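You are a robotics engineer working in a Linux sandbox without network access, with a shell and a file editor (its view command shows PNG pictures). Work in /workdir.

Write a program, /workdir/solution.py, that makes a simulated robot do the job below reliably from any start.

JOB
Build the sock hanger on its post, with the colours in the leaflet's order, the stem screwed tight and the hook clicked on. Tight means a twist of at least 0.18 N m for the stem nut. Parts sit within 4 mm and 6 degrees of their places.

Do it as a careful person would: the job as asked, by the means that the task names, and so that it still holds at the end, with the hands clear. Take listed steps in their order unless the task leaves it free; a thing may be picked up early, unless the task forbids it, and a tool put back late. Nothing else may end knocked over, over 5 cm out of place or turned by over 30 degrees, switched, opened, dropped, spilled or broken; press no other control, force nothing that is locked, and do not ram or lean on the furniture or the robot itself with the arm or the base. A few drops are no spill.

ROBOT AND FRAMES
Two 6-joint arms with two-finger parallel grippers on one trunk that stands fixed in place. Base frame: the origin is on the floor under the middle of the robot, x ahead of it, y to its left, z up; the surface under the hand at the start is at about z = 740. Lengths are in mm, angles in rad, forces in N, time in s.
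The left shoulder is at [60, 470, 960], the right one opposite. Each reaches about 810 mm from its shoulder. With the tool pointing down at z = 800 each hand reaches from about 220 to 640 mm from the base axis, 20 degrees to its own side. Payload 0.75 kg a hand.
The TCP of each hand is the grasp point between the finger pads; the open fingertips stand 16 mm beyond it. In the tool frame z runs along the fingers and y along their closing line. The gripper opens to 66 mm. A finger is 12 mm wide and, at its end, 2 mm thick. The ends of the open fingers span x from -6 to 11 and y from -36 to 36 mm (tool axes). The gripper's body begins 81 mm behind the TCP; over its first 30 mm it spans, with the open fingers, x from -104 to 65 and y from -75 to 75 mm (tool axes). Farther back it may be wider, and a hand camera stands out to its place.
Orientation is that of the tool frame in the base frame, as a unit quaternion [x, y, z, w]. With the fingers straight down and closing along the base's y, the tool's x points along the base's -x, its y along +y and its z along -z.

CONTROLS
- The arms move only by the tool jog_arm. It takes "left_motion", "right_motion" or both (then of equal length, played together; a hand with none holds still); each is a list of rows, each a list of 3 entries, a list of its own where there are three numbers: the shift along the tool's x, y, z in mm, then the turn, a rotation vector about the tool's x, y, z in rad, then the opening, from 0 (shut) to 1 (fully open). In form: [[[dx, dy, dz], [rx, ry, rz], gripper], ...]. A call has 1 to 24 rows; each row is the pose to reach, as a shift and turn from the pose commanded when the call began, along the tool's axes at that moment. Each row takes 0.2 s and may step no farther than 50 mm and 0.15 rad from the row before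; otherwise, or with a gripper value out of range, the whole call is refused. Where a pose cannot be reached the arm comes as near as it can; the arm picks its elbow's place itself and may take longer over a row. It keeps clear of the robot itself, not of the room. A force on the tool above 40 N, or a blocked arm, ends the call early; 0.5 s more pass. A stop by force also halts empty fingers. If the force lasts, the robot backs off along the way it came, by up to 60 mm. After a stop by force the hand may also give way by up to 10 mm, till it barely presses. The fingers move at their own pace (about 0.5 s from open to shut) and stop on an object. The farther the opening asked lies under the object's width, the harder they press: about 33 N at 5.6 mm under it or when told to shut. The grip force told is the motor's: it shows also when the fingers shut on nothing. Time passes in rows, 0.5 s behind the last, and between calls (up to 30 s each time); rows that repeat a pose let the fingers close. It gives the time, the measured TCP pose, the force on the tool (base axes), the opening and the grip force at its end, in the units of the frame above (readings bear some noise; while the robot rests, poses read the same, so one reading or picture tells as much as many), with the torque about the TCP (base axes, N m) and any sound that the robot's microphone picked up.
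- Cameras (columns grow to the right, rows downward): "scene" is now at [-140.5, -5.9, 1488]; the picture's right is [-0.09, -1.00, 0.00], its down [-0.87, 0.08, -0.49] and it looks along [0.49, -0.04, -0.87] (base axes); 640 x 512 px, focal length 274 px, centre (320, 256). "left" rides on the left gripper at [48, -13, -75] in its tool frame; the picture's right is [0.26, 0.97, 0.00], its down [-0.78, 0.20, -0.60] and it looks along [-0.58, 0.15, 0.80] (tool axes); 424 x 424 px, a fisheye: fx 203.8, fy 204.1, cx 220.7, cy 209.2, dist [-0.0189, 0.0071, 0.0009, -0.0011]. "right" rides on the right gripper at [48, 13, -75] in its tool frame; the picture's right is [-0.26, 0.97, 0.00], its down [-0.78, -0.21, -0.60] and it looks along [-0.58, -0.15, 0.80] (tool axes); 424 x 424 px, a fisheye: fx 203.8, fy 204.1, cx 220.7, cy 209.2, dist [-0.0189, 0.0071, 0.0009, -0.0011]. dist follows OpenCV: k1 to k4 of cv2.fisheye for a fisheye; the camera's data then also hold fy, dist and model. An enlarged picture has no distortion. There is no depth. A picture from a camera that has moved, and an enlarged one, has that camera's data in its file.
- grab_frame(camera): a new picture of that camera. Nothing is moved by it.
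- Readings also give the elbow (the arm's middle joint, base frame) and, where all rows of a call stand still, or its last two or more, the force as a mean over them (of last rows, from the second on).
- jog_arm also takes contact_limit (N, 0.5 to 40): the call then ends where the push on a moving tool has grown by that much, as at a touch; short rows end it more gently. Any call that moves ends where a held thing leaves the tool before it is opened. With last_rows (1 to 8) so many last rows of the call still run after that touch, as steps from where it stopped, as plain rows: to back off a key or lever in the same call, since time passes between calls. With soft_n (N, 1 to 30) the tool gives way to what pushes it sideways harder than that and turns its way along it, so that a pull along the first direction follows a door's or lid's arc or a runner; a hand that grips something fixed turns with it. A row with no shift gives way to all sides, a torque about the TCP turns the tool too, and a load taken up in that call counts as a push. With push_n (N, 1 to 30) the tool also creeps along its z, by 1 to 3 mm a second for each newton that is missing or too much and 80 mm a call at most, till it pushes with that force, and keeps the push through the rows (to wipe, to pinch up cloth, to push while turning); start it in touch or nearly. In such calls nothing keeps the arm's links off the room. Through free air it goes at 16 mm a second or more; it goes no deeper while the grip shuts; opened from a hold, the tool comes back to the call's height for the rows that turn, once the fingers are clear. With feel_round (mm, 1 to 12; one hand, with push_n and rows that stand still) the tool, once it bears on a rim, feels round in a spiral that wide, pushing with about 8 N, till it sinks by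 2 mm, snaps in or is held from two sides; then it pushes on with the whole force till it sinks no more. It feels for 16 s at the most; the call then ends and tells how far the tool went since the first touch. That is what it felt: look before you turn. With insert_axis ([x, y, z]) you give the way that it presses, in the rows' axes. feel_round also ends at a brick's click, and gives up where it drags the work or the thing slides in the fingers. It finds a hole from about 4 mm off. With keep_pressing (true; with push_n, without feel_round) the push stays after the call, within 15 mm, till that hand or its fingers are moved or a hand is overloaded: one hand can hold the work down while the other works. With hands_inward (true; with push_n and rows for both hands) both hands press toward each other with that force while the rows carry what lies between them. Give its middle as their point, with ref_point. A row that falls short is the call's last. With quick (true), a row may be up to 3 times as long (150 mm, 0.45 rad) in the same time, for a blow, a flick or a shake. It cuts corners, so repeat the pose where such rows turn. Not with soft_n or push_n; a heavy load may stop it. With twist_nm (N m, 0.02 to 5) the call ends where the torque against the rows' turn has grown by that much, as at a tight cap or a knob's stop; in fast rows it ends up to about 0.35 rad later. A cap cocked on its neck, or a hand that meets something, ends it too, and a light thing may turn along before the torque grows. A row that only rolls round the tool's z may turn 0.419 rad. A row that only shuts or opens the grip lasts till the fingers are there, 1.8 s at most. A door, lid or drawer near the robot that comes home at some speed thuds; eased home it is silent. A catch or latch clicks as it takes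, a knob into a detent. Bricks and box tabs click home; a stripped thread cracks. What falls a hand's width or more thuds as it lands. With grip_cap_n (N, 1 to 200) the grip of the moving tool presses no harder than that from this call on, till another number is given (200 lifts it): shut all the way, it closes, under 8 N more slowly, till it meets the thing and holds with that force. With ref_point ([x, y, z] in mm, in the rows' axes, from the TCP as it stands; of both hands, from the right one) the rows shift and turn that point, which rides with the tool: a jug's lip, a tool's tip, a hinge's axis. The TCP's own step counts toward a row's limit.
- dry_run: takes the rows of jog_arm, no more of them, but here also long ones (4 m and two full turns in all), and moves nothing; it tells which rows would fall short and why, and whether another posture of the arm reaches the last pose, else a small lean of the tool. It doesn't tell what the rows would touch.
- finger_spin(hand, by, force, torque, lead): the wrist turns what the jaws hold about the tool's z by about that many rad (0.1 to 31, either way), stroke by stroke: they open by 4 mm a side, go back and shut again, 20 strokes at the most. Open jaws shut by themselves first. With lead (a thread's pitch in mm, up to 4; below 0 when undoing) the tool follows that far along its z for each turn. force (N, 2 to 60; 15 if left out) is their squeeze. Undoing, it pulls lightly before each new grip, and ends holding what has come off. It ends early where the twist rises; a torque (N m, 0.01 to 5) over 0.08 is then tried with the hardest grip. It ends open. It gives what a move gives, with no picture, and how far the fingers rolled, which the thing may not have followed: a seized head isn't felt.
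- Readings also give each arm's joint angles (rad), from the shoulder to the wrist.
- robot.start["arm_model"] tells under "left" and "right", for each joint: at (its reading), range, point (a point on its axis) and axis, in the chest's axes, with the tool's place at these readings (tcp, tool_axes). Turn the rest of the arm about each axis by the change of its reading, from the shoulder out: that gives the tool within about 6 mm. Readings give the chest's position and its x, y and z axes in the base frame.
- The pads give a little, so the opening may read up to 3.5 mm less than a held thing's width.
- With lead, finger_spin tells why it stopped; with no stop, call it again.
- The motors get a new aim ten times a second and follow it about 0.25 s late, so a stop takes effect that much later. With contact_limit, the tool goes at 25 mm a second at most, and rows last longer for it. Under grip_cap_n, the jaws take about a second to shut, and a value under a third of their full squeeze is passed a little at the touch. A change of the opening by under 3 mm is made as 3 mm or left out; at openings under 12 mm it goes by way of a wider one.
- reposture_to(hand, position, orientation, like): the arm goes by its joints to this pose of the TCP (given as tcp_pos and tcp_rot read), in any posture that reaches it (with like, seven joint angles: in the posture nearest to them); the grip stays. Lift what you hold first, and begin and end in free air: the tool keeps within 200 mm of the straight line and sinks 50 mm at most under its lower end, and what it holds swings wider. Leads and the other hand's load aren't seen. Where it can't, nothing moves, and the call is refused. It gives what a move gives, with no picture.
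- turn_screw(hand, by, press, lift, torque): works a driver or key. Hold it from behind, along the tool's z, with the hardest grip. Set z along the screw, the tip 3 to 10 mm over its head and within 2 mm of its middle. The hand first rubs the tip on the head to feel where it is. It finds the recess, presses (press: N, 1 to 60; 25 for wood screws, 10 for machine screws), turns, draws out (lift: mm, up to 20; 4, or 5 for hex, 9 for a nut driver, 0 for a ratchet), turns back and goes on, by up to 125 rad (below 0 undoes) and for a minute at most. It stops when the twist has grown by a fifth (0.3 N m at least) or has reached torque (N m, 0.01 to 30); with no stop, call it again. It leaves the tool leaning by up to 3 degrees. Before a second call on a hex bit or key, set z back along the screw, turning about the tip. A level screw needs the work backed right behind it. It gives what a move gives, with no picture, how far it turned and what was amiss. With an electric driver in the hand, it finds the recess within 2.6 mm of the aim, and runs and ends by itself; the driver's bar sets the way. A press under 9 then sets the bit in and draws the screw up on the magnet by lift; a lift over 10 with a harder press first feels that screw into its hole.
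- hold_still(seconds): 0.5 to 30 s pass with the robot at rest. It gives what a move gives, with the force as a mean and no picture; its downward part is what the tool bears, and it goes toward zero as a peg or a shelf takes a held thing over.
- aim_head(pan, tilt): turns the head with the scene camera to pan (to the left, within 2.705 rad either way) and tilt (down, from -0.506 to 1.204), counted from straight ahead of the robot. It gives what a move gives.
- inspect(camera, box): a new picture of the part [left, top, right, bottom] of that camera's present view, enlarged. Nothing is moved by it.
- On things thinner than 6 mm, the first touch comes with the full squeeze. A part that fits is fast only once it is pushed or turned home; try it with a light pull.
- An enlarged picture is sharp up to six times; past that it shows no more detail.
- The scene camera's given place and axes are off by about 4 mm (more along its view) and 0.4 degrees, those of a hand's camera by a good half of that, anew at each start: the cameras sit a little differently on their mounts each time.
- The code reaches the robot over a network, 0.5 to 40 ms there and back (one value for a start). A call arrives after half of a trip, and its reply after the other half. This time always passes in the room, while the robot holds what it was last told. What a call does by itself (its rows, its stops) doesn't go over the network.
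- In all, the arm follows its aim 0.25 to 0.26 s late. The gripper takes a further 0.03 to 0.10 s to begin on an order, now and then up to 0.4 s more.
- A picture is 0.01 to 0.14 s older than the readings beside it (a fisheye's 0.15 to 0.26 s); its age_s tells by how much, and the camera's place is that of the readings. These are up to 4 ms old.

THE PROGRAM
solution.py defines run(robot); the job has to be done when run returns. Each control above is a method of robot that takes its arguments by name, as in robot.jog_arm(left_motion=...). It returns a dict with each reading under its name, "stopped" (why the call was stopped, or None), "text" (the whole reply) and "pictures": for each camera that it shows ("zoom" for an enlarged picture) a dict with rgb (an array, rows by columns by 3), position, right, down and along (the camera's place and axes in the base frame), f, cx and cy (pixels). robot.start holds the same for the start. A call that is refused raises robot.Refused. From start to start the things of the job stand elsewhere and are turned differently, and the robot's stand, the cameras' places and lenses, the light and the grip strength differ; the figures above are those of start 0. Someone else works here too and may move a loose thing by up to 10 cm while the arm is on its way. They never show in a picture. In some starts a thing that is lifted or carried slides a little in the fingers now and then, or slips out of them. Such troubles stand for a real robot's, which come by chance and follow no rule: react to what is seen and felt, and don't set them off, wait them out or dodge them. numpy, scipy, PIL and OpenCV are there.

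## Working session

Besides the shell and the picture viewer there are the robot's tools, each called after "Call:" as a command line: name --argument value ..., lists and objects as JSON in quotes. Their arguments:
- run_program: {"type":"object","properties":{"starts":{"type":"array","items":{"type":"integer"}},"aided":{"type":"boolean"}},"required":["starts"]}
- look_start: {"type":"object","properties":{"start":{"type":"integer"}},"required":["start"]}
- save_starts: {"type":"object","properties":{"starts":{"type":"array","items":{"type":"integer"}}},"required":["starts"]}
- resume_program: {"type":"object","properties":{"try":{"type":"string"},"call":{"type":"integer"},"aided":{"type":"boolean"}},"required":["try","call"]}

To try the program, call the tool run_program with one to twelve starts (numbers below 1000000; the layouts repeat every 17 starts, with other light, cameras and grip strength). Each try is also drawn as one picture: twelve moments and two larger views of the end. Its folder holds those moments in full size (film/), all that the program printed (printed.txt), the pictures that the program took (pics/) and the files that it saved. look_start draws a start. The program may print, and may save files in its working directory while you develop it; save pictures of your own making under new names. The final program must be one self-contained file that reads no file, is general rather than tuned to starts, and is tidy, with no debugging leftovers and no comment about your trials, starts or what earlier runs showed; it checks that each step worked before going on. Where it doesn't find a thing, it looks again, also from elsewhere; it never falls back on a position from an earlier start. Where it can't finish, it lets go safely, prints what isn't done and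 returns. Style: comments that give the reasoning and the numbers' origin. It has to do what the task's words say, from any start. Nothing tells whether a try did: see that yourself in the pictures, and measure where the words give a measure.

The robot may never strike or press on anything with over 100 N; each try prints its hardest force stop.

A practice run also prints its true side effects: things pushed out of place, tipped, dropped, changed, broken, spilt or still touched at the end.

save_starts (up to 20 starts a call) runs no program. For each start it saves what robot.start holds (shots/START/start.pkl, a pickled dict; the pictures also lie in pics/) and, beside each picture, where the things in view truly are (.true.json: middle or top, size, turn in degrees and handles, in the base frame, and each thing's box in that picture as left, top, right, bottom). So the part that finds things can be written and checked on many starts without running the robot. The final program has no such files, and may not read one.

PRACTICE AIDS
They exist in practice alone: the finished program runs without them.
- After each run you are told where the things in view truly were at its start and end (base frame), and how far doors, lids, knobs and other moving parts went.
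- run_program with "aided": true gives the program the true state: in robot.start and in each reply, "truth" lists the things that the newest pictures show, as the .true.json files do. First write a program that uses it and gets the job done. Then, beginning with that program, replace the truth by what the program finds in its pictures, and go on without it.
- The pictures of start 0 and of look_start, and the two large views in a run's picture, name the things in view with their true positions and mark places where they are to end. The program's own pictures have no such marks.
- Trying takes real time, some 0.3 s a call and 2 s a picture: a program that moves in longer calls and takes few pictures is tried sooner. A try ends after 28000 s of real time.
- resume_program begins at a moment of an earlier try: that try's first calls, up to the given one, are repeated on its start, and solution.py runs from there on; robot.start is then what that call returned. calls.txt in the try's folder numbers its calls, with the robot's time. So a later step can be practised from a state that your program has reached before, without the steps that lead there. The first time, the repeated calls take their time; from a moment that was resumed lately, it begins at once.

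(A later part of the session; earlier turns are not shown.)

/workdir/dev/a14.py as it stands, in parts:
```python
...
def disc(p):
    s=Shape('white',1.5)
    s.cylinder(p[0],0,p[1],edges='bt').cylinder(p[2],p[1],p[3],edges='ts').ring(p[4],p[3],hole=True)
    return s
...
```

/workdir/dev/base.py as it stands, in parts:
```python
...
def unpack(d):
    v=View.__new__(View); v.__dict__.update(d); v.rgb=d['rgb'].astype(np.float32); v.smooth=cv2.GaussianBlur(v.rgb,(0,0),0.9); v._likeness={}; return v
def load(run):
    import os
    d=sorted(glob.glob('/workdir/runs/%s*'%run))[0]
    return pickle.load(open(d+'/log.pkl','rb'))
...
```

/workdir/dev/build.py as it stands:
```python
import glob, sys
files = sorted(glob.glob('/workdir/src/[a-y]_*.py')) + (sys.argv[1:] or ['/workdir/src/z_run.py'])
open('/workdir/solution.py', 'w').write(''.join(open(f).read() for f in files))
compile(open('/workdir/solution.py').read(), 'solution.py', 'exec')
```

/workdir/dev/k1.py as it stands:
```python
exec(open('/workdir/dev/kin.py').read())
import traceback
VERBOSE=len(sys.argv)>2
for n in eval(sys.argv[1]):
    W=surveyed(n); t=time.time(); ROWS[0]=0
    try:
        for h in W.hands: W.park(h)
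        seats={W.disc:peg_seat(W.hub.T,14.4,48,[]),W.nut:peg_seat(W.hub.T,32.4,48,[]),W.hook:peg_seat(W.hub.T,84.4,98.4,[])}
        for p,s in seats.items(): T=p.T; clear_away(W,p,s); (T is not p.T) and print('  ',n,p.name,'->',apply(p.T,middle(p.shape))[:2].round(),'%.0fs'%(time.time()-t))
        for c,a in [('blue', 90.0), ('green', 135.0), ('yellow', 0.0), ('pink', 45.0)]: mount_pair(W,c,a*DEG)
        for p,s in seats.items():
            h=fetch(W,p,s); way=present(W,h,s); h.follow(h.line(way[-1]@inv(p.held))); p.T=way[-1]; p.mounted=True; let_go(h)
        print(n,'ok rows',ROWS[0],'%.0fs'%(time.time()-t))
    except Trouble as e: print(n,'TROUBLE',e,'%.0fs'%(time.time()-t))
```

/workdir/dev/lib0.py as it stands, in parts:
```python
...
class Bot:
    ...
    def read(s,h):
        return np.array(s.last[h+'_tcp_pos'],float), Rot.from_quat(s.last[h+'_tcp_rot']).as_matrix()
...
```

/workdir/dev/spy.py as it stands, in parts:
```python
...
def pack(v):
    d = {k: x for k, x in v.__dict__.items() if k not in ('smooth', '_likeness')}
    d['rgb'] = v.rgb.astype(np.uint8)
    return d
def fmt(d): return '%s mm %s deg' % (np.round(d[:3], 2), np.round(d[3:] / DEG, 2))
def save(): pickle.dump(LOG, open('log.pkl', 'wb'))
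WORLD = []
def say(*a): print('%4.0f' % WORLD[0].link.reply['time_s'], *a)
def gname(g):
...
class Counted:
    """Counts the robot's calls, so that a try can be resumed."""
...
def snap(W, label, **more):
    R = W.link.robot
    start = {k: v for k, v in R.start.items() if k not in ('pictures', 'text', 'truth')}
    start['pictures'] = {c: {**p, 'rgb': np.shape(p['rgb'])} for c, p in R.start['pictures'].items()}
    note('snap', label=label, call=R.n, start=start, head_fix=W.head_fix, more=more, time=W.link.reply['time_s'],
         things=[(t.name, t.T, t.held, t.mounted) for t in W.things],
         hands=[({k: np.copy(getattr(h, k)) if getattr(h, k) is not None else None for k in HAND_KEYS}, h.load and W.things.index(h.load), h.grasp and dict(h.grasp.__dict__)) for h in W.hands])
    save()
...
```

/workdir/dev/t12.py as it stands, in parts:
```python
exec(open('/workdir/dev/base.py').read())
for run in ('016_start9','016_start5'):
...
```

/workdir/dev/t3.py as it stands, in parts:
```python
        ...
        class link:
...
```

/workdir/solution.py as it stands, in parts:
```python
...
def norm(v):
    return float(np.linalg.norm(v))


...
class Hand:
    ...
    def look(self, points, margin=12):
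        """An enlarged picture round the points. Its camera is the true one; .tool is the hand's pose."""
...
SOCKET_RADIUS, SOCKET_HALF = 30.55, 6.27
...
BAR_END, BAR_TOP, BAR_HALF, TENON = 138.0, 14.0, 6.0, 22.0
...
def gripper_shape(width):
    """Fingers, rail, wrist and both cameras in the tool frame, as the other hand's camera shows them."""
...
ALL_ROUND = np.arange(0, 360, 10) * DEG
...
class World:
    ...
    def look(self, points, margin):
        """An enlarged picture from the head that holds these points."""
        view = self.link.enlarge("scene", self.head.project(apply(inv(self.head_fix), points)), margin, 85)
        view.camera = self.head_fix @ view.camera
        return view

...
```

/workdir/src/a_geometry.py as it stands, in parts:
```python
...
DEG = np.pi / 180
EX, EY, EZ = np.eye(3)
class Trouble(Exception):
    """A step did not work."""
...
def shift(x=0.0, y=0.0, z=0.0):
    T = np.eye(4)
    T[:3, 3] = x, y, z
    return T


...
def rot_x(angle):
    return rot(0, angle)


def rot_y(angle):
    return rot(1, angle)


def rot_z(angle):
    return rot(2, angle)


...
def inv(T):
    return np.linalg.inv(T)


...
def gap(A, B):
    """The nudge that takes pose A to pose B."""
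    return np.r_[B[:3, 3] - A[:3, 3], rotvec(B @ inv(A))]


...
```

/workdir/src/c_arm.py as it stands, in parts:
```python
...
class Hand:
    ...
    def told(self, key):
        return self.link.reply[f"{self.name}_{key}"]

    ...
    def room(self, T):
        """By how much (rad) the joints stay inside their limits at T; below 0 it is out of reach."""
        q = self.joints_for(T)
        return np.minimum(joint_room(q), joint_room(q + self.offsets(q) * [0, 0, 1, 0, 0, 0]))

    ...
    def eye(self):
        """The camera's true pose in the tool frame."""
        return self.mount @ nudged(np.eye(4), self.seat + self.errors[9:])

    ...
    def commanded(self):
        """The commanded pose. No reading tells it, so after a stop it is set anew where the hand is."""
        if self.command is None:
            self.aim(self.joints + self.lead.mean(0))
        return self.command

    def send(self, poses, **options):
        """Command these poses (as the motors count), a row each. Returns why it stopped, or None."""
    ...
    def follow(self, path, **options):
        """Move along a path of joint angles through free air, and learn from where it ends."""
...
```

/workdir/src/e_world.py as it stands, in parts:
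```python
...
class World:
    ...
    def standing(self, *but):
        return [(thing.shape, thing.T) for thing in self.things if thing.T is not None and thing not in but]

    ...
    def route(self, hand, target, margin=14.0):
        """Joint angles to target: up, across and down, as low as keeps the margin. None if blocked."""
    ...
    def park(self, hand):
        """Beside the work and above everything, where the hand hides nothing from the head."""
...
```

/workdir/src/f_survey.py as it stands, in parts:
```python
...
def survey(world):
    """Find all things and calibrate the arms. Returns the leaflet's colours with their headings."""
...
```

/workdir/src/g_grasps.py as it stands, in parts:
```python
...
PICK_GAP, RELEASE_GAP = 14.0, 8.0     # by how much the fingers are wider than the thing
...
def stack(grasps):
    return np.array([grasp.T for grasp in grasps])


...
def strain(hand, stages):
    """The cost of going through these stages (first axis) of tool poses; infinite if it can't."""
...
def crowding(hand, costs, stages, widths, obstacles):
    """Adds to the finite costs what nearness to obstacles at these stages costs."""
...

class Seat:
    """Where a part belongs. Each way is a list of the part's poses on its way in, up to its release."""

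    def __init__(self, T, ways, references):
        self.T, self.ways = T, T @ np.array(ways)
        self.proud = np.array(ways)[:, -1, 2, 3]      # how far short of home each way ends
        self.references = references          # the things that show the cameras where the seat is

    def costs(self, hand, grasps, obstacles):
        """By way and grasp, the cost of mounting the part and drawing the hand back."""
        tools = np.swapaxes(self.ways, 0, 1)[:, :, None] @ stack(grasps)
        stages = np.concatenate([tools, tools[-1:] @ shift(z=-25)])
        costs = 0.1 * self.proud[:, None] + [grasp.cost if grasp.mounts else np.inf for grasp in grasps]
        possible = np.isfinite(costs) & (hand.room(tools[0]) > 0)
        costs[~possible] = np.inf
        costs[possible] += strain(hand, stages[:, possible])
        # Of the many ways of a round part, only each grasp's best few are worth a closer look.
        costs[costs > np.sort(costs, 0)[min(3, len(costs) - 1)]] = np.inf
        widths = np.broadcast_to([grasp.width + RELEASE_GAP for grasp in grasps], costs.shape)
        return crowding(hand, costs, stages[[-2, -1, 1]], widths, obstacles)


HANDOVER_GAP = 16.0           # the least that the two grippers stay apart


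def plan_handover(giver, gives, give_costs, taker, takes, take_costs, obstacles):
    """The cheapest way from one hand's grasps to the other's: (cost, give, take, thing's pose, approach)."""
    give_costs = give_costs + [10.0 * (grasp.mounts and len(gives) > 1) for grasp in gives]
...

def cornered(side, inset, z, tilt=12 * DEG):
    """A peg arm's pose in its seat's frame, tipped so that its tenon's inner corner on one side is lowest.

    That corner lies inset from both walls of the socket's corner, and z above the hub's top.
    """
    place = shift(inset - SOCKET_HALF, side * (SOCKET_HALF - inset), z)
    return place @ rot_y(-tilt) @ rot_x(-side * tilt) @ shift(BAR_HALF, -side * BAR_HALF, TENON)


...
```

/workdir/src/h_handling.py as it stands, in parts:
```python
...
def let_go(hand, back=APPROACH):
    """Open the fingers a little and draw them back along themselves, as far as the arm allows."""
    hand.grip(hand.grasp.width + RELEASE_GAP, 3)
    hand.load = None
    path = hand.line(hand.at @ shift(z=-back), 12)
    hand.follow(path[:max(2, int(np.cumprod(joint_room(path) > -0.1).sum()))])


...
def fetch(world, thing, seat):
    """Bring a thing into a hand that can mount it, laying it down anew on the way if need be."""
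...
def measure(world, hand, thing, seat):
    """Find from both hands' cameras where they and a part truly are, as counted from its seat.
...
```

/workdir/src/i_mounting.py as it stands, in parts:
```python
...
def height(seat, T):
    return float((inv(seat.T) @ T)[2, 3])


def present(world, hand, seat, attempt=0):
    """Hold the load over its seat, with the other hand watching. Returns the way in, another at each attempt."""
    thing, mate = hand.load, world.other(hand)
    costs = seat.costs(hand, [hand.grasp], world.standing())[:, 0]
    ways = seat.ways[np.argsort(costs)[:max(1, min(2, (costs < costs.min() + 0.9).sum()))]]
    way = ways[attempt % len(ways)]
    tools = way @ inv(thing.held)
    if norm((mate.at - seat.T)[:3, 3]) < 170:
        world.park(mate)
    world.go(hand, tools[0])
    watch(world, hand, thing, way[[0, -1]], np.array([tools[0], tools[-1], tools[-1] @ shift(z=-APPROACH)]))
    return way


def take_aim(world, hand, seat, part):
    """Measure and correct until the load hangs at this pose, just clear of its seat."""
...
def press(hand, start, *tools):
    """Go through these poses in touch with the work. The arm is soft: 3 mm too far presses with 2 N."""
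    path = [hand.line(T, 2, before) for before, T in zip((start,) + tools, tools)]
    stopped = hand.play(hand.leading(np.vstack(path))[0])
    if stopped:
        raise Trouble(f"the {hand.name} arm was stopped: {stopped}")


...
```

```bash
cd /workdir && cat > dev/ed.py <<'E'
def sub(p,*pairs):
    p='/workdir/'+p; s=open(p).read()
    for a,b in pairs:
        assert s.count(a)==1,(p,a,s.count(a))
        s=s.replace(a,b)
    open(p,'w').write(s)
def between(p,a,b,new):
    p='/workdir/'+p; s=open(p).read(); i=s.index(a); j=len(s) if b is None else s.index(b,i)
    open(p,'w').write(s[:i]+new+s[j:])
E
python3 - <<'E'
exec(open('/workdir/dev/ed.py').read())
between('src/g_grasps.py',"class Seat:","HANDOVER_GAP =",'''class Seat:
    """Where a part belongs. Each way is a list of the part's poses on its way in, up to its release."""

    def __init__(self, T, ways, handicaps, references):
        self.T, self.ways, self.handicaps = T, T @ np.array(ways), np.array(handicaps, float)
        self.references = references          # the things that show the cameras where the seat is

    def costs(self, hand, grasps, obstacles, slack=-0.3):
        """By way and grasp, the cost of mounting the part and drawing the hand back.

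        To save time, a way is left out unless it promises to come within slack of the grasp's best.
        """
        tools = np.swapaxes(self.ways, 0, 1)[:, :, None] @ stack(grasps)
        stages = np.concatenate([tools, tools[-1:] @ shift(z=-25)])
        hopes = self.handicaps[:, None] + [grasp.cost if grasp.mounts else np.inf for grasp in grasps]
        possible = np.isfinite(hopes) & (hand.room(tools[0]) > 0)
        hopes[~possible] = np.inf
        hopes[possible] += strain(hand, stages[:, possible])
        costs, each = np.full(hopes.shape, np.inf), np.arange(len(grasps))
        widths = np.array([grasp.width + RELEASE_GAP for grasp in grasps])
        for way in np.argsort(hopes, 0):
            hope = np.where(hopes[way, each] < costs.min(0) + slack, hopes[way, each], np.inf)
            costs[way, each] = crowding(hand, hope, stages[:, way, each][[-2, -1, 1]], widths, obstacles)
        return costs


''')
between('src/g_grasps.py',"def cornered(",None,'''def cornered(corner, tilt, inset, z):
    """A peg arm's pose in its seat's frame, tipped both ways so that one corner of its tenon is lowest.

    corner gives the signs of its x and y. It lies inset from both walls, and z above the hub's top.
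    """
    x, y = corner
    place = shift(x * (SOCKET_HALF - inset), y * (SOCKET_HALF - inset), z)
    return place @ rot_y(x * tilt) @ rot_x(-y * tilt) @ shift(-x * BAR_HALF, -y * BAR_HALF, TENON)


def arm_seat(world, angle):
    """The tenon has 0.5 mm of play and no chamfer, and the arm is placed to about 1 mm.

    So it goes in corner first: that corner dips into the socket 4 mm clear of the walls (1.8 mm
    deep at 12 degrees), is drawn into the socket's corner, and is set upright against both walls.
    Fingers that would meet the hub's boss let go with the tenon half in.
    """
    ways, handicaps = [], []
    for corner, tilt, proud in itertools.product(itertools.product((-1, 1), repeat=2), (12, 8), (0, 10)):
        inset = tilt / 4 + 1
        ways.append([cornered(corner, share * tilt * DEG, *place) for share, place in (
            (1, (inset, 14)), (1, (inset, 3)), (1, (inset, -8)), (1, (-4, -8)), (0, (-4, -7)), (0, (-1, -12)))]
            + [shift(z=proud)])
        handicaps.append(0.1 * proud + 0.2 * (12 - tilt) + 0.1 * corner[0])
    return Seat(world.hub.T @ rot_z(angle) @ shift(SOCKET_RADIUS), ways, handicaps, [world.hub])


def peg_seat(base, level, top, references):
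    """A seat on a round peg of the base that reaches from level to top; the part may be turned any way."""
    ways = [[rot_z(spin) @ shift(z=z) for z in (top - level + 12, top - level + 3, 0)] for spin in ALL_ROUND]
    return Seat(base @ shift(z=level), ways, 0 * ALL_ROUND, references)
''')
sub('src/i_mounting.py',("seat.costs(hand, [hand.grasp], world.standing())[:, 0]","seat.costs(hand, [hand.grasp], world.standing(), 1.0)[:, 0]"),
("max(1, min(2, (costs < costs.min() + 0.9).sum()))","max(1, (costs < costs.min() + 0.9).sum())"),
("    tools = way @ inv(thing.held)\n","    say('way', np.argsort(costs)[attempt % len(ways)], np.sort(costs)[:len(ways)])  # DEV\n    tools = way @ inv(thing.held)\n"))
E
export OMP_NUM_THREADS=1 OPENBLAS_NUM_THREADS=1 && (python3 dev/k1.py '[3,5]' v > /tmp/k_even.txt 2>&1 & python3 dev/k1.py '[7,15]' v > /tmp/k_odd.txt 2>&1; wait); cat /tmp/k_even.txt /tmp/k_odd.txt | grep -E "plan|way|ok|TROUB|nowatch|poked" | cut -c1-250
```

```text
    plan disc right x0/+0o 2.4 
    plan hook right x0/-45t 3.4 
    sight hook 2 0.80 [0. 0. 0.] mm [ 0. -0. -0.] deg
   3 hook -> [ 415. -535.] 7s
    plan blue peg arm left x3/-40t 2.6 
    way 4 [1.71 1.72 1.91 1.92 2.51 2.52]
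    plan blue peg arm right x3/-20t 1.8 
    way 0 [0.98 1.09 1.18 1.29 1.66 1.77 1.78]
    plan green peg arm left x3/-30o 2.4 
    way 12 [1.51 1.66 1.73 1.93 2.24 2.29 2.39]
    plan green peg arm right x96/+0t 5.6 x3/+45t
    way 3 [3.48 3.57]
    poked by right
    poked by right
    plan yellow peg arm left x96/-30t 3.8 x10/+40t
    way 9 [1.79 2.2  2.39 2.48 2.58 2.59]
    poked by right
    poked by right
    plan yellow peg arm right x3/-15t 1.7 
    way 4 [0.95 1.15 1.39 1.4  1.59 1.75 1.85]
    plan pink peg arm right x3/-10o 2.3 
    way 12 [1.18 1.18 1.43 1.43 1.98 1.98]
    plan pink peg arm left x130/+0t 3.9 x10/+30t
    way 1 [1.64 1.77 2.36 2.41]
    poked by right
    poked by right
    plan disc right x0/+20o 0.5 
    way 0 [0.25 0.27 0.27 0.27 0.41 0.42 0.68 0.69 0.89 0.9 ]
    plan stem nut right x-1/+64t 2.2 
    way 7 [0.33 0.33 0.34 0.34 0.34 0.34 0.37 0.41 0.79 0.87 0.93 1.04]
    plan hook right x0/-14t 1.2 
    sight hook 2 0.80 [0. 0. 0.] mm [ 0.  0. -0.] deg
    way 9 [0.33 0.33 0.33 0.33 0.34 0.34 0.36 0.41 0.52 0.7  0.85 1.03]
3 ok rows 2590 31s
    plan disc left x0/+30t 1.8 
    plan hook right x0/-180o 2.4 
    sight hook 2 0.80 [0. 0. 0.] mm [ 0. -0. -0.] deg
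   5 hook -> [ 489. -486.] 4s
    plan blue peg arm left x3/-20t 1.8 
    way 4 [0.98 1.09 1.18 1.29 1.62 1.73 1.78]
    plan blue peg arm right x3/-40t 2.5 
    way 1 [1.64 1.65 1.84 1.85 2.44 2.45]
    poked by right
    poked by right
    plan green peg arm left x3/-10o 2.7 
    way 12 [1.18 1.18 1.43 1.43 1.98 1.98]
    plan green peg arm right x96/-30t 3.8 x10/+30t
    way 5 [1.63 1.78 2.36 2.4 ]
    poked by left
    poked by left
    plan yellow peg arm left x3/-15t 1.7 
    way 0 [0.95 1.15 1.39 1.4  1.59 1.75]
    plan yellow peg arm right x96/-15t 3.9 x10/+40t
    way 13 [1.79 2.19 2.39 2.48 2.58 2.59]
    poked by left
    poked by left
    plan pink peg arm left x96/+0t 5.4 x3/+45t
    way 7 [3.44 3.72]
    poked by left
    poked by left
    plan pink peg arm right x3/-30o 2.8 
    way 8 [1.48 1.64 1.87 2.08 2.22 2.27 2.38]
    plan disc left x0/+20o 0.5 
    way 0 [0.25 0.27 0.27 0.28 0.39 0.4  0.65 0.66 0.87 0.92]
    plan stem nut right x-1/+70t 1.7 
    way 9 [0.34 0.34 0.48 0.5  0.7  0.71]
    plan hook right x0/-0t 0.5 
    sight hook 2 0.80 [0. 0. 0.] mm [ 0.  0. -0.] deg
    way 11 [0.24 0.24 0.25 0.26 0.34 0.65 0.65]
5 ok rows 2743 29s
    plan disc left x0/+21t 1.8 
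    plan stem nut right x-2/+112t 6.0 
    plan blue peg arm left x3/+0t 1.4 
    way 4 [0.8  1.   1.13 1.19 1.29 1.52 1.6 ]
    nowatch 233 68 [ 491.   -461.78  811.14] [475.11  81.44 879.94] [[0, 15, 240, 0], [15, 15, 200, -90], [0, 15, 200, 90], [0, 15, 290, 0], [15, 15, 240, -90], [15, 15, 240, 0], [15, 15, 200, 90], [0, 25, 290, 0]] [30.] [30.]
7 TROUBLE no place from which to watch the blue peg arm 10s
    plan stem nut right x-1/+90o 3.9 
    plan blue peg arm right x3/-20t 1.8 
    way 0 [0.99 1.09 1.19 1.29 1.69 1.79 1.8  1.89]
    plan blue peg arm left x3/-40t 2.6 
    way 4 [1.71 1.71 1.91 1.91 2.51 2.51]
    plan green peg arm right x96/+0t 5.6 x3/+45t
    way 3 [3.49 3.56]
    poked by right
    poked by right
    plan green peg arm left x3/-30o 2.8 
    way 12 [1.51 1.66 1.72 1.93 2.24 2.29 2.39]
    plan yellow peg arm right x3/-15t 1.7 
    way 4 [0.96 1.16 1.39 1.39 1.59 1.76 1.84]
    plan yellow peg arm left x96/-15t 3.8 x10/+40t
    way 9 [1.8  2.21 2.4  2.47 2.57 2.6 ]
    poked by right
    poked by right
    plan pink peg arm right x3/-35t 2.9 
    way 4 [2.07 2.28 2.87]
    plan pink peg arm left x130/-15t 3.9 x10/+30t
    way 1 [1.64 1.77 2.36 2.42]
    poked by right
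    poked by right
    plan disc left x0/-5t 0.7 
    way 6 [0.52 0.59 0.68 0.79 0.82 0.99]
    plan stem nut right x3/+70t 0.4 
    way 9 [0.14 0.14 0.14 0.14 0.14 0.14 0.18 0.24 0.37 0.51 0.56 0.67 1.03]
    plan hook right x1/+80o 6.8 
    sight hook 2 0.80 [0. 0. 0.] mm [-0.  0. -0.] deg
    plan hook right x0/-0t 0.5 
    sight hook 2 0.80 [0. 0. 0.] mm [ 0. -0.  0.] deg
    way 9 [0.23 0.23 0.24 0.24 0.24 0.24 0.26 0.3  0.36 0.46 0.78 0.96 0.98]
15 ok rows 2645 28s
```

```bash
cd /workdir && python3 - <<'E'
exec(open('/workdir/dev/ed.py').read())
between('src/h_handling.py',"    for k in best[np.argsort(costs[best])[:5]]:","def measure(",'''    idle.fix = np.eye(4)
    for _ in range(2):
        for k in best[np.argsort(costs[best])[:5]]:
            path = world.route(idle, poses[k])
            if path is not None:
                say('watch', choices[k], '%.1f' % costs[k])  # DEV
                return idle.follow(path)
        world.park(idle)
    raise Trouble(f"no place from which to watch the {thing.name}")


''')
E
cat > dev/e9.py <<'E'


def state(hand, seat, tag):
    P = inv(seat.T) @ hand.at @ hand.load.held
    say('  ', tag, P[:3, 3], 'tilt', P[:2, 2] / DEG, 'F', np.array(hand.told('force')), 'M', np.array(hand.told('wrist_torque')), 'w', hand.width, hand.link.reply.get('sound', ''))

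def feel(hand, seat, mm, push):
    axis = (hand.commanded()[:3, :3].T @ -EZ).tolist()
    hand.send([hand.commanded()] * 2, push_n=push, feel_round=mm, insert_axis=axis)
    say(hand.link.reply['text'][:400].replace('\n', ' | '))

def onto(W, hand, seat, top, depth):
    thing = hand.load
    way = present(W, hand, seat)
    take_aim(W, hand, seat, way[1]); state(hand, seat, 'hover')
    snap(W, thing.name + ' hover', way=way)
    press(hand, way[1] @ inv(thing.held), shift(z=-3 - depth) @ way[1] @ inv(thing.held)); state(hand, seat, 'pressed')
    measure(W, hand, thing, seat); state(hand, seat, 'measured')
    snap(W, thing.name + ' pressed', way=way)
    return way

def run(robot):
    W = World(Counted(robot)); WORLD.append(W)
    try:
        colours = survey(W); snap(W, 'surveyed', colours=colours)
        seat = peg_seat(W.hub.T, 14.4, 48, [W.hub])
        hand = fetch(W, W.disc, seat); way = onto(W, hand, seat, 33.6, 9)
        if height(seat, hand.at @ W.disc.held) > 30:
            feel(hand, seat, 3, 8); state(hand, seat, 'felt')
        else:
            press(hand, hand.at, shift(z=-3) @ way[-1] @ inv(W.disc.held)); state(hand, seat, 'home')
        W.disc.T, W.disc.mounted = seat.T, True
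        let_go(hand); measure(W, hand, W.disc, seat); say('disc', fmt(gap(seat.T, W.disc.T))); W.disc.T = seat.T
        snap(W, 'disc on')
        seat = peg_seat(W.hub.T, 32.4, 48, [W.disc, W.hub])
        hand = fetch(W, W.nut, seat); way = onto(W, hand, seat, 15.6, 9)
        say('done')
    except Trouble as e:
        say('TROUBLE', e)
    finally:
        save()
E
python3 dev/build.py dev/spy.py dev/e9.py
```

```text
(no output)
```

Call:
run_program --starts '[1,3,9,10]'

```text
start 1: the program crashed; ended at 58 s after 33 calls; force stops 0; side effects: none; picture: runs/017_start1/film.png
truly, at the start (base frame, mm): blue peg arm middle [355.0, 268.0, 785.0], turned 0.0 degrees; green peg arm middle [380.0, -337.0, 785.0], turned 31.0 degrees; yellow peg arm middle [354.0, 356.0, 785.0], turned 0.0 degrees; pink peg arm middle [424.0, -413.0, 785.0], turned 31.0 degrees; blue peg arm middle [357.0, -299.0, 785.0], turned 31.0 degrees; green peg arm middle [354.0, 312.0, 785.0], turned 0.0 degrees; yellow peg arm middle [402.0, -375.0, 785.0], turned 31.0 degrees; pink peg arm middle [355.0, 224.0, 785.0], turned 0.0 degrees; locking disc middle [524.0, 317.0, 749.0], turned 51.0 degrees; stem nut middle [318.0, -123.0, 754.0], turned -171.0 degrees; swivel hook middle [553.0, -116.0, 747.0], turned -89.0 degrees; arm rack middle [329.0, 290.0, 774.0], turned -90.0 degrees; eight-sided hub middle [480.0, 0.0, 831.0], turned -90.0 degrees; arm rack middle [369.0, -369.0, 774.0], turned -59.0 degrees
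truly, at the end (base frame, mm): blue peg arm middle [355.0, 268.0, 785.0], turned 0.0 degrees; green peg arm middle [380.0, -337.0, 785.0], turned 31.0 degrees; yellow peg arm middle [354.0, 356.0, 785.0], turned 0.0 degrees; pink peg arm middle [424.0, -413.0, 785.0], turned 31.0 degrees; blue peg arm middle [357.0, -299.0, 785.0], turned 31.0 degrees; green peg arm middle [354.0, 312.0, 785.0], turned 0.0 degrees; yellow peg arm middle [402.0, -375.0, 785.0], turned 31.0 degrees; pink peg arm middle [355.0, 224.0, 785.0], turned 0.0 degrees; locking disc middle [524.0, 317.0, 749.0], turned 51.0 degrees; stem nut middle [318.0, -123.0, 754.0], turned -171.0 degrees; swivel hook middle [553.0, -116.0, 747.0], turned -89.0 degrees; arm rack middle [369.0, -369.0, 774.0], turned -59.0 degrees; arm rack middle [329.0, 290.0, 774.0], turned -90.0 degrees; peg board middle [565.0, -310.0, 751.0], turned -90.0 degrees
   8 tips left 0.71 [0.1  1.98 3.65] mm [0.   0.   0.02] deg
  21 cal left 0.76 [ 6.26 -2.71 -1.2 ] mm [ 1.47 -1.4  -1.88] deg
  24 cal left 0.76 [-2.27 -1.13  2.99] mm [-0.19 -0.   -0.57] deg
  28 cal left 0.78 [ 0.15 -0.74 -0.47] mm [-0.71 -0.23  0.05] deg
  31 cal left 0.74 [-0.78 -0.53  0.05] mm [-0.21 -0.05 -0.07] deg
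  33 cal left 0.74 [ 0.47 -0.37 -0.21] mm [ 0.02 -0.09  0.08] deg
  37 tips right 0.69 [ 3.85 -0.84 -0.56] mm [ 0.07 -0.05 -0.14] deg
  41 cal right 0.80 [ 6.29 -0.47 -0.69] mm [-0.58 -0.76  2.2 ] deg
  44 cal right 0.80 [-0.06  4.53  6.59] mm [ 1.22 -0.01  0.53] deg
  49 cal right 0.78 [ 0.3  -0.56 -3.18] mm [-0.05 -0.36 -0.16] deg
  52 cal right 0.79 [-1.79  1.54  0.16] mm [ 0.14 -0.06  0.77] deg
  54 cal right 0.79 [-0.13 -0.33 -0.52] mm [-0.21 -0.02 -0.18] deg
Traceback (most recent call last):
  File "solution.py", line 1958, in run
    colours = survey(W); snap(W, 'surveyed', colours=colours)
                         ~~~~^^^^^^^^^^^^^^^^^^^^^^^^^^^^^^^^
  File "solution.py", line 1924, in snap
    save()
    ~~~~^^
  File "solution.py", line 1902, in save
    def save(): pickle.dump(LOG, open('log.pkl', 'wb'))
                ~~~~~~~~~~~^^^^^^^^^^^^^^^^^^^^^^^^^^^^
_pickle.PicklingError: Can't pickle <class '<run_path>.Shape'>: import of module '<run_path>' failed

During handling of the above exception, another exception occurred:

Traceback (most recent call last):
  File "solution.py", line 1974, in run
    save()
    ~~~~^^
  File "solution.py", line 1902, in save
    def save(): pickle.dump(LOG, open('log.pkl', 'wb'))
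                ~~~~~~~~~~~^^^^^^^^^^^^^^^^^^^^^^^^^^^^
_pickle.PicklingError: Can't pickle <class '<run_path>.Shape'>: import of module '<run_path>' failed

start 3: the program crashed; ended at 55 s after 33 calls; force stops 0; side effects: none; picture: runs/017_start3/film.png
truly, at the start (base frame, mm): blue peg arm middle [510.0, 304.0, 785.0], turned 36.0 degrees; green peg arm middle [474.0, -286.0, 785.0], turned -3.0 degrees; yellow peg arm middle [458.0, 375.0, 785.0], turned 36.0 degrees; pink peg arm middle [470.0, -374.0, 785.0], turned -3.0 degrees; blue peg arm middle [477.0, -242.0, 785.0], turned -3.0 degrees; green peg arm middle [484.0, 339.0, 785.0], turned 36.0 degrees; yellow peg arm middle [472.0, -330.0, 785.0], turned -3.0 degrees; pink peg arm middle [536.0, 268.0, 785.0], turned 36.0 degrees; locking disc middle [386.0, -39.0, 749.0], turned 41.0 degrees; stem nut middle [725.0, -416.0, 754.0], turned 66.0 degrees; swivel hook middle [522.0, -158.0, 747.0], turned -103.0 degrees; arm rack middle [448.0, -306.0, 774.0], turned -93.0 degrees; eight-sided hub middle [530.0, -50.0, 831.0], turned -90.0 degrees; arm rack middle [476.0, 306.0, 774.0], turned -54.0 degrees; peg board middle [686.0, -319.0, 751.0], turned -90.0 degrees
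truly, at the end (base frame, mm): blue peg arm middle [510.0, 304.0, 785.0], turned 36.0 degrees; green peg arm middle [474.0, -286.0, 785.0], turned -3.0 degrees; yellow peg arm middle [458.0, 375.0, 785.0], turned 36.0 degrees; pink peg arm middle [470.0, -374.0, 785.0], turned -3.0 degrees; blue peg arm middle [477.0, -242.0, 785.0], turned -3.0 degrees; green peg arm middle [484.0, 339.0, 785.0], turned 36.0 degrees; yellow peg arm middle [472.0, -330.0, 785.0], turned -3.0 degrees; pink peg arm middle [536.0, 268.0, 785.0], turned 36.0 degrees; locking disc middle [386.0, -39.0, 749.0], turned 41.0 degrees; stem nut middle [725.0, -416.0, 754.0], turned 66.0 degrees; swivel hook middle [522.0, -158.0, 747.0], turned -103.0 degrees; arm rack middle [448.0, -306.0, 774.0], turned -93.0 degrees; arm rack middle [476.0, 306.0, 774.0], turned -54.0 degrees
   8 tips left 0.70 [-2.7  -0.98  3.15] mm [-0.01 -0.02  0.03] deg
  21 cal left 0.80 [ 0.43 -7.81  6.8 ] mm [-1.16 -1.18 -3.12] deg
  23 cal left 0.79 [2.85 2.58 0.64] mm [ 0.57 -0.73  0.52] deg
  25 cal left 0.79 [-0.48 -1.31  0.22] mm [-0.09  0.2  -0.09] deg
  27 cal left 0.79 [-0.33 -0.55 -1.1 ] mm [-0.03  0.11 -0.03] deg
  30 cal left 0.78 [-0.41 -0.23  0.45] mm [-0.03  0.03 -0.02] deg
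  34 tips right 0.72 [ 1.01 -0.88 -3.28] mm [ 0.07 -0.04 -0.1 ] deg
  38 cal right 0.78 [-0.73  5.79  4.94] mm [ 0.82 -1.98  3.58] deg
  42 cal right 0.79 [-0.63  1.12 -0.39] mm [0.05 0.23 0.34] deg
  46 cal right 0.78 [-0.49  1.22  0.87] mm [0.26 0.03 0.06] deg
  49 cal right 0.75 [-0.   -0.17  0.2 ] mm [ 0.16 -0.04 -0.04] deg
  51 cal right 0.77 [-0.15 -0.03 -0.  ] mm [0.   0.01 0.08] deg
Traceback (most recent call last):
  File "solution.py", line 1958, in run
    colours = survey(W); snap(W, 'surveyed', colours=colours)
                         ~~~~^^^^^^^^^^^^^^^^^^^^^^^^^^^^^^^^
  File "solution.py", line 1924, in snap
    save()
    ~~~~^^
  File "solution.py", line 1902, in save
    def save(): pickle.dump(LOG, open('log.pkl', 'wb'))
                ~~~~~~~~~~~^^^^^^^^^^^^^^^^^^^^^^^^^^^^
_pickle.PicklingError: Can't pickle <class '<run_path>.Shape'>: import of module '<run_path>' failed

During handling of the above exception, another exception occurred:

Traceback (most recent call last):
  File "solution.py", line 1974, in run
    save()
    ~~~~^^
  File "solution.py", line 1902, in save
    def save(): pickle.dump(LOG, open('log.pkl', 'wb'))
                ~~~~~~~~~~~^^^^^^^^^^^^^^^^^^^^^^^^^^^^
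_pickle.PicklingError: Can't pickle <class '<run_path>.Shape'>: import of module '<run_path>' failed

start 9: the program crashed; ended at 59 s after 33 calls; force stops 0; side effects: none; picture: runs/017_start9/film.png
truly, at the start (base frame, mm): blue peg arm middle [400.0, 193.0, 785.0], turned 27.0 degrees; green peg arm middle [407.0, -284.0, 785.0], turned -14.0 degrees; yellow peg arm middle [361.0, 272.0, 785.0], turned 27.0 degrees; pink peg arm middle [386.0, -370.0, 785.0], turned -14.0 degrees; blue peg arm middle [418.0, -242.0, 785.0], turned -14.0 degrees; green peg arm middle [381.0, 232.0, 785.0], turned 27.0 degrees; yellow peg arm middle [397.0, -327.0, 785.0], turned -14.0 degrees; pink peg arm middle [420.0, 154.0, 785.0], turned 27.0 degrees; locking disc middle [542.0, 262.0, 749.0], turned 73.0 degrees; stem nut middle [416.0, -490.0, 754.0], turned 43.0 degrees; swivel hook middle [694.0, -259.0, 747.0], turned 130.0 degrees; arm rack middle [377.0, -299.0, 774.0], turned -104.0 degrees; arm rack middle [367.0, 201.0, 774.0], turned -63.0 degrees; eight-sided hub middle [480.0, -50.0, 831.0], turned -90.0 degrees
truly, at the end (base frame, mm): blue peg arm middle [400.0, 193.0, 785.0], turned 27.0 degrees; green peg arm middle [407.0, -284.0, 785.0], turned -14.0 degrees; yellow peg arm middle [361.0, 272.0, 785.0], turned 27.0 degrees; pink peg arm middle [386.0, -370.0, 785.0], turned -14.0 degrees; blue peg arm middle [418.0, -242.0, 785.0], turned -14.0 degrees; green peg arm middle [381.0, 232.0, 785.0], turned 27.0 degrees; yellow peg arm middle [397.0, -327.0, 785.0], turned -14.0 degrees; pink peg arm middle [420.0, 154.0, 785.0], turned 27.0 degrees; locking disc middle [542.0, 262.0, 749.0], turned 73.0 degrees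; stem nut middle [416.0, -490.0, 754.0], turned 43.0 degrees; swivel hook middle [694.0, -259.0, 747.0], turned 130.0 degrees; arm rack middle [377.0, -299.0, 774.0], turned -104.0 degrees; peg board middle [565.0, -360.0, 751.0], turned -90.0 degrees; arm rack middle [367.0, 201.0, 774.0], turned -63.0 degrees
   8 tips left 0.68 [-0.98 -1.98  0.22] mm [ 0.04 -0.03 -0.05] deg
  21 cal left 0.81 [-8.33 -7.74  0.21] mm [ 0.98 -1.57 -2.16] deg
  24 cal left 0.80 [ 1.45  0.62 -1.61] mm [0.05 0.1  0.24] deg
  28 cal left 0.79 [-0.82 -0.3   0.79] mm [ 0.16 -0.   -0.05] deg
  31 cal left 0.80 [ 0.23  0.03 -0.02] mm [ 0.09 -0.03  0.05] deg
  33 cal left 0.80 [ 0.06 -0.78  0.35] mm [-0.05  0.16 -0.05] deg
  37 tips right 0.75 [-1.57  0.72 -0.66] mm [ 0.04 -0.03 -0.08] deg
  41 cal right 0.79 [ 9.05  5.98 -2.57] mm [-1.95 -1.24  0.99] deg
  45 cal right 0.79 [ 0.48  0.73 -0.51] mm [-0.01 -0.05 -0.09] deg
  49 cal right 0.77 [-1.31  1.15  0.22] mm [-0.32  0.21 -0.04] deg
  52 cal right 0.77 [-0.62  0.75  0.1 ] mm [0.03 0.03 0.22] deg
  55 cal right 0.78 [-0.47  1.39  0.17] mm [ 0.19  0.18 -0.  ] deg
Traceback (most recent call last):
  File "solution.py", line 1958, in run
    colours = survey(W); snap(W, 'surveyed', colours=colours)
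                         ~~~~^^^^^^^^^^^^^^^^^^^^^^^^^^^^^^^^
  File "solution.py", line 1924, in snap
    save()
    ~~~~^^
  File "solution.py", line 1902, in save
    def save(): pickle.dump(LOG, open('log.pkl', 'wb'))
                ~~~~~~~~~~~^^^^^^^^^^^^^^^^^^^^^^^^^^^^
_pickle.PicklingError: Can't pickle <class '<run_path>.Shape'>: import of module '<run_path>' failed

During handling of the above exception, another exception occurred:

Traceback (most recent call last):
  File "solution.py", line 1974, in run
    save()
    ~~~~^^
  File "solution.py", line 1902, in save
    def save(): pickle.dump(LOG, open('log.pkl', 'wb'))
                ~~~~~~~~~~~^^^^^^^^^^^^^^^^^^^^^^^^^^^^
_pickle.PicklingError: Can't pickle <class '<run_path>.Shape'>: import of module '<run_path>' failed

start 10: the program crashed; ended at 59 s after 33 calls; force stops 0; side effects: none; picture: runs/017_start10/film.png
truly, at the start (base frame, mm): blue peg arm middle [425.0, 284.0, 785.0], turned 6.0 degrees; green peg arm middle [351.0, -315.0, 785.0], turned -2.0 degrees; yellow peg arm middle [416.0, 371.0, 785.0], turned 6.0 degrees; pink peg arm middle [348.0, -403.0, 785.0], turned -2.0 degrees; blue peg arm middle [353.0, -271.0, 785.0], turned -2.0 degrees; green peg arm middle [421.0, 328.0, 785.0], turned 6.0 degrees; yellow peg arm middle [350.0, -359.0, 785.0], turned -2.0 degrees; pink peg arm middle [429.0, 240.0, 785.0], turned 6.0 degrees; locking disc middle [539.0, 67.0, 749.0], turned 26.0 degrees; stem nut middle [534.0, -447.0, 754.0], turned 63.0 degrees; swivel hook middle [290.0, -162.0, 747.0], turned 129.0 degrees; eight-sided hub middle [430.0, 0.0, 831.0], turned -90.0 degrees; arm rack middle [397.0, 303.0, 774.0], turned -84.0 degrees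; arm rack middle [325.0, -336.0, 774.0], turned -92.0 degrees; peg board middle [515.0, -310.0, 751.0], turned -90.0 degrees
truly, at the end (base frame, mm): blue peg arm middle [425.0, 284.0, 785.0], turned 6.0 degrees; green peg arm middle [351.0, -315.0, 785.0], turned -2.0 degrees; yellow peg arm middle [416.0, 371.0, 785.0], turned 6.0 degrees; pink peg arm middle [348.0, -403.0, 785.0], turned -2.0 degrees; blue peg arm middle [353.0, -271.0, 785.0], turned -2.0 degrees; green peg arm middle [421.0, 328.0, 785.0], turned 6.0 degrees; yellow peg arm middle [350.0, -359.0, 785.0], turned -2.0 degrees; pink peg arm middle [429.0, 240.0, 785.0], turned 6.0 degrees; locking disc middle [539.0, 67.0, 749.0], turned 26.0 degrees; stem nut middle [534.0, -447.0, 754.0], turned 63.0 degrees; swivel hook middle [290.0, -162.0, 747.0], turned 129.0 degrees; arm rack middle [325.0, -336.0, 774.0], turned -92.0 degrees; arm rack middle [397.0, 303.0, 774.0], turned -84.0 degrees; peg board middle [515.0, -310.0, 751.0], turned -90.0 degrees
   8 tips left 0.72 [-0.69 -2.46  2.7 ] mm [-0.01 -0.03 -0.01] deg
  21 cal left 0.81 [ 8.47 -5.17 -0.1 ] mm [-0.36 -1.38  3.65] deg
  24 cal left 0.79 [-5.67 -3.92 -3.08] mm [ 1.68  1.68 -0.38] deg
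  28 cal left 0.73 [-2.03 -0.48 -1.09] mm [-0.47 -0.38  0.04] deg
  31 cal left 0.80 [-0.11  0.31 -0.46] mm [-0.02 -0.1   0.1 ] deg
  33 cal left 0.80 [-0.02  0.07 -0.41] mm [ 0.04 -0.01  0.08] deg
  37 tips right 0.66 [ 0.38 -0.97  2.89] mm [-0.01 -0.03  0.02] deg
  41 cal right 0.76 [ 9.24  0.01 -1.87] mm [-0.43  1.67  0.58] deg
  44 cal right 0.80 [ 2.94 -0.08  1.41] mm [ 0.95 -0.49 -0.32] deg
  49 cal right 0.73 [-0.77  0.15 -0.6 ] mm [-0.25 -0.03  0.2 ] deg
  52 cal right 0.76 [-0.55 -0.04 -0.11] mm [-0.11  0.03  0.  ] deg
  54 cal right 0.76 [ 0.16  0.04 -0.11] mm [-0.11 -0.07 -0.03] deg
Traceback (most recent call last):
  File "solution.py", line 1958, in run
    colours = survey(W); snap(W, 'surveyed', colours=colours)
                         ~~~~^^^^^^^^^^^^^^^^^^^^^^^^^^^^^^^^
  File "solution.py", line 1924, in snap
    save()
    ~~~~^^
  File "solution.py", line 1902, in save
    def save(): pickle.dump(LOG, open('log.pkl', 'wb'))
                ~~~~~~~~~~~^^^^^^^^^^^^^^^^^^^^^^^^^^^^
_pickle.PicklingError: Can't pickle <class '<run_path>.Shape'>: import of module '<run_path>' failed

During handling of the above exception, another exception occurred:

Traceback (most recent call last):
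  File "solution.py", line 1974, in run
    save()
    ~~~~^^
  File "solution.py", line 1902, in save
    def save(): pickle.dump(LOG, open('log.pkl', 'wb'))
                ~~~~~~~~~~~^^^^^^^^^^^^^^^^^^^^^^^^^^^^
_pickle.PicklingError: Can't pickle <class '<run_path>.Shape'>: import of module '<run_path>' failed
```

```bash
cd /workdir && python3 - <<'E'
exec(open('/workdir/dev/ed.py').read())
sub('dev/spy.py',("if k not in ('smooth', '_likeness')}","if k not in ('smooth', '_likeness', 'hiders')}\n    d['own'] = [(WORLD[0].hands[int(norm(WORLD[0].hands[1].at - T) < 1e-6)].width, T) for _, T in v.hiders]"),
("def say(*a): print('%4.0f' % WORLD[0].link.reply['time_s'], *a)","SAY = open('say.txt', 'w', 1)\ndef say(*a): print('%4.0f' % WORLD[0].link.reply['time_s'], *a, file=SAY)"))
sub('dev/base.py',("v._likeness={}; return v","v._likeness={}; v.hiders=[(gripper_shape(round(w)),T) for w,T in d.get('own',[])]; return v"))
E
cat > dev/t13.py <<'E'
import runpy, pickle, os, sys, numpy as np
os.chdir('/tmp'); G=runpy.run_path('/workdir/solution.py')
class R:
    class Refused(Exception): pass
    start=pickle.load(open('/workdir/shots/3/start.pkl','rb'))
    def inspect(s,camera,box): return {'pictures':{'zoom':s.start['pictures'][camera]}}
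    def hold_still(s,**k): return s.start
W=G['World'](G['Counted'](R())); G['WORLD'].append(W)
v=W.hands[1].look(np.array([400,0,800.])); G['note']('x',view=G['pack'](v)); W.hands[0].load=W.nut; W.hands[0].grasp=W.nut.grasps[0]; G['snap'](W,'a',way=np.eye(4)); G['say']('hi')
S=pickle.load(open('log.pkl','rb'))[-1]; W2=G['restore'](R(),S); print(S['call'],W2.hands[0].load.name,len(pickle.dumps(S)))
E
python3 dev/build.py dev/spy.py dev/e9.py && python3 dev/t13.py
```

```text
1 stem nut 6703
```

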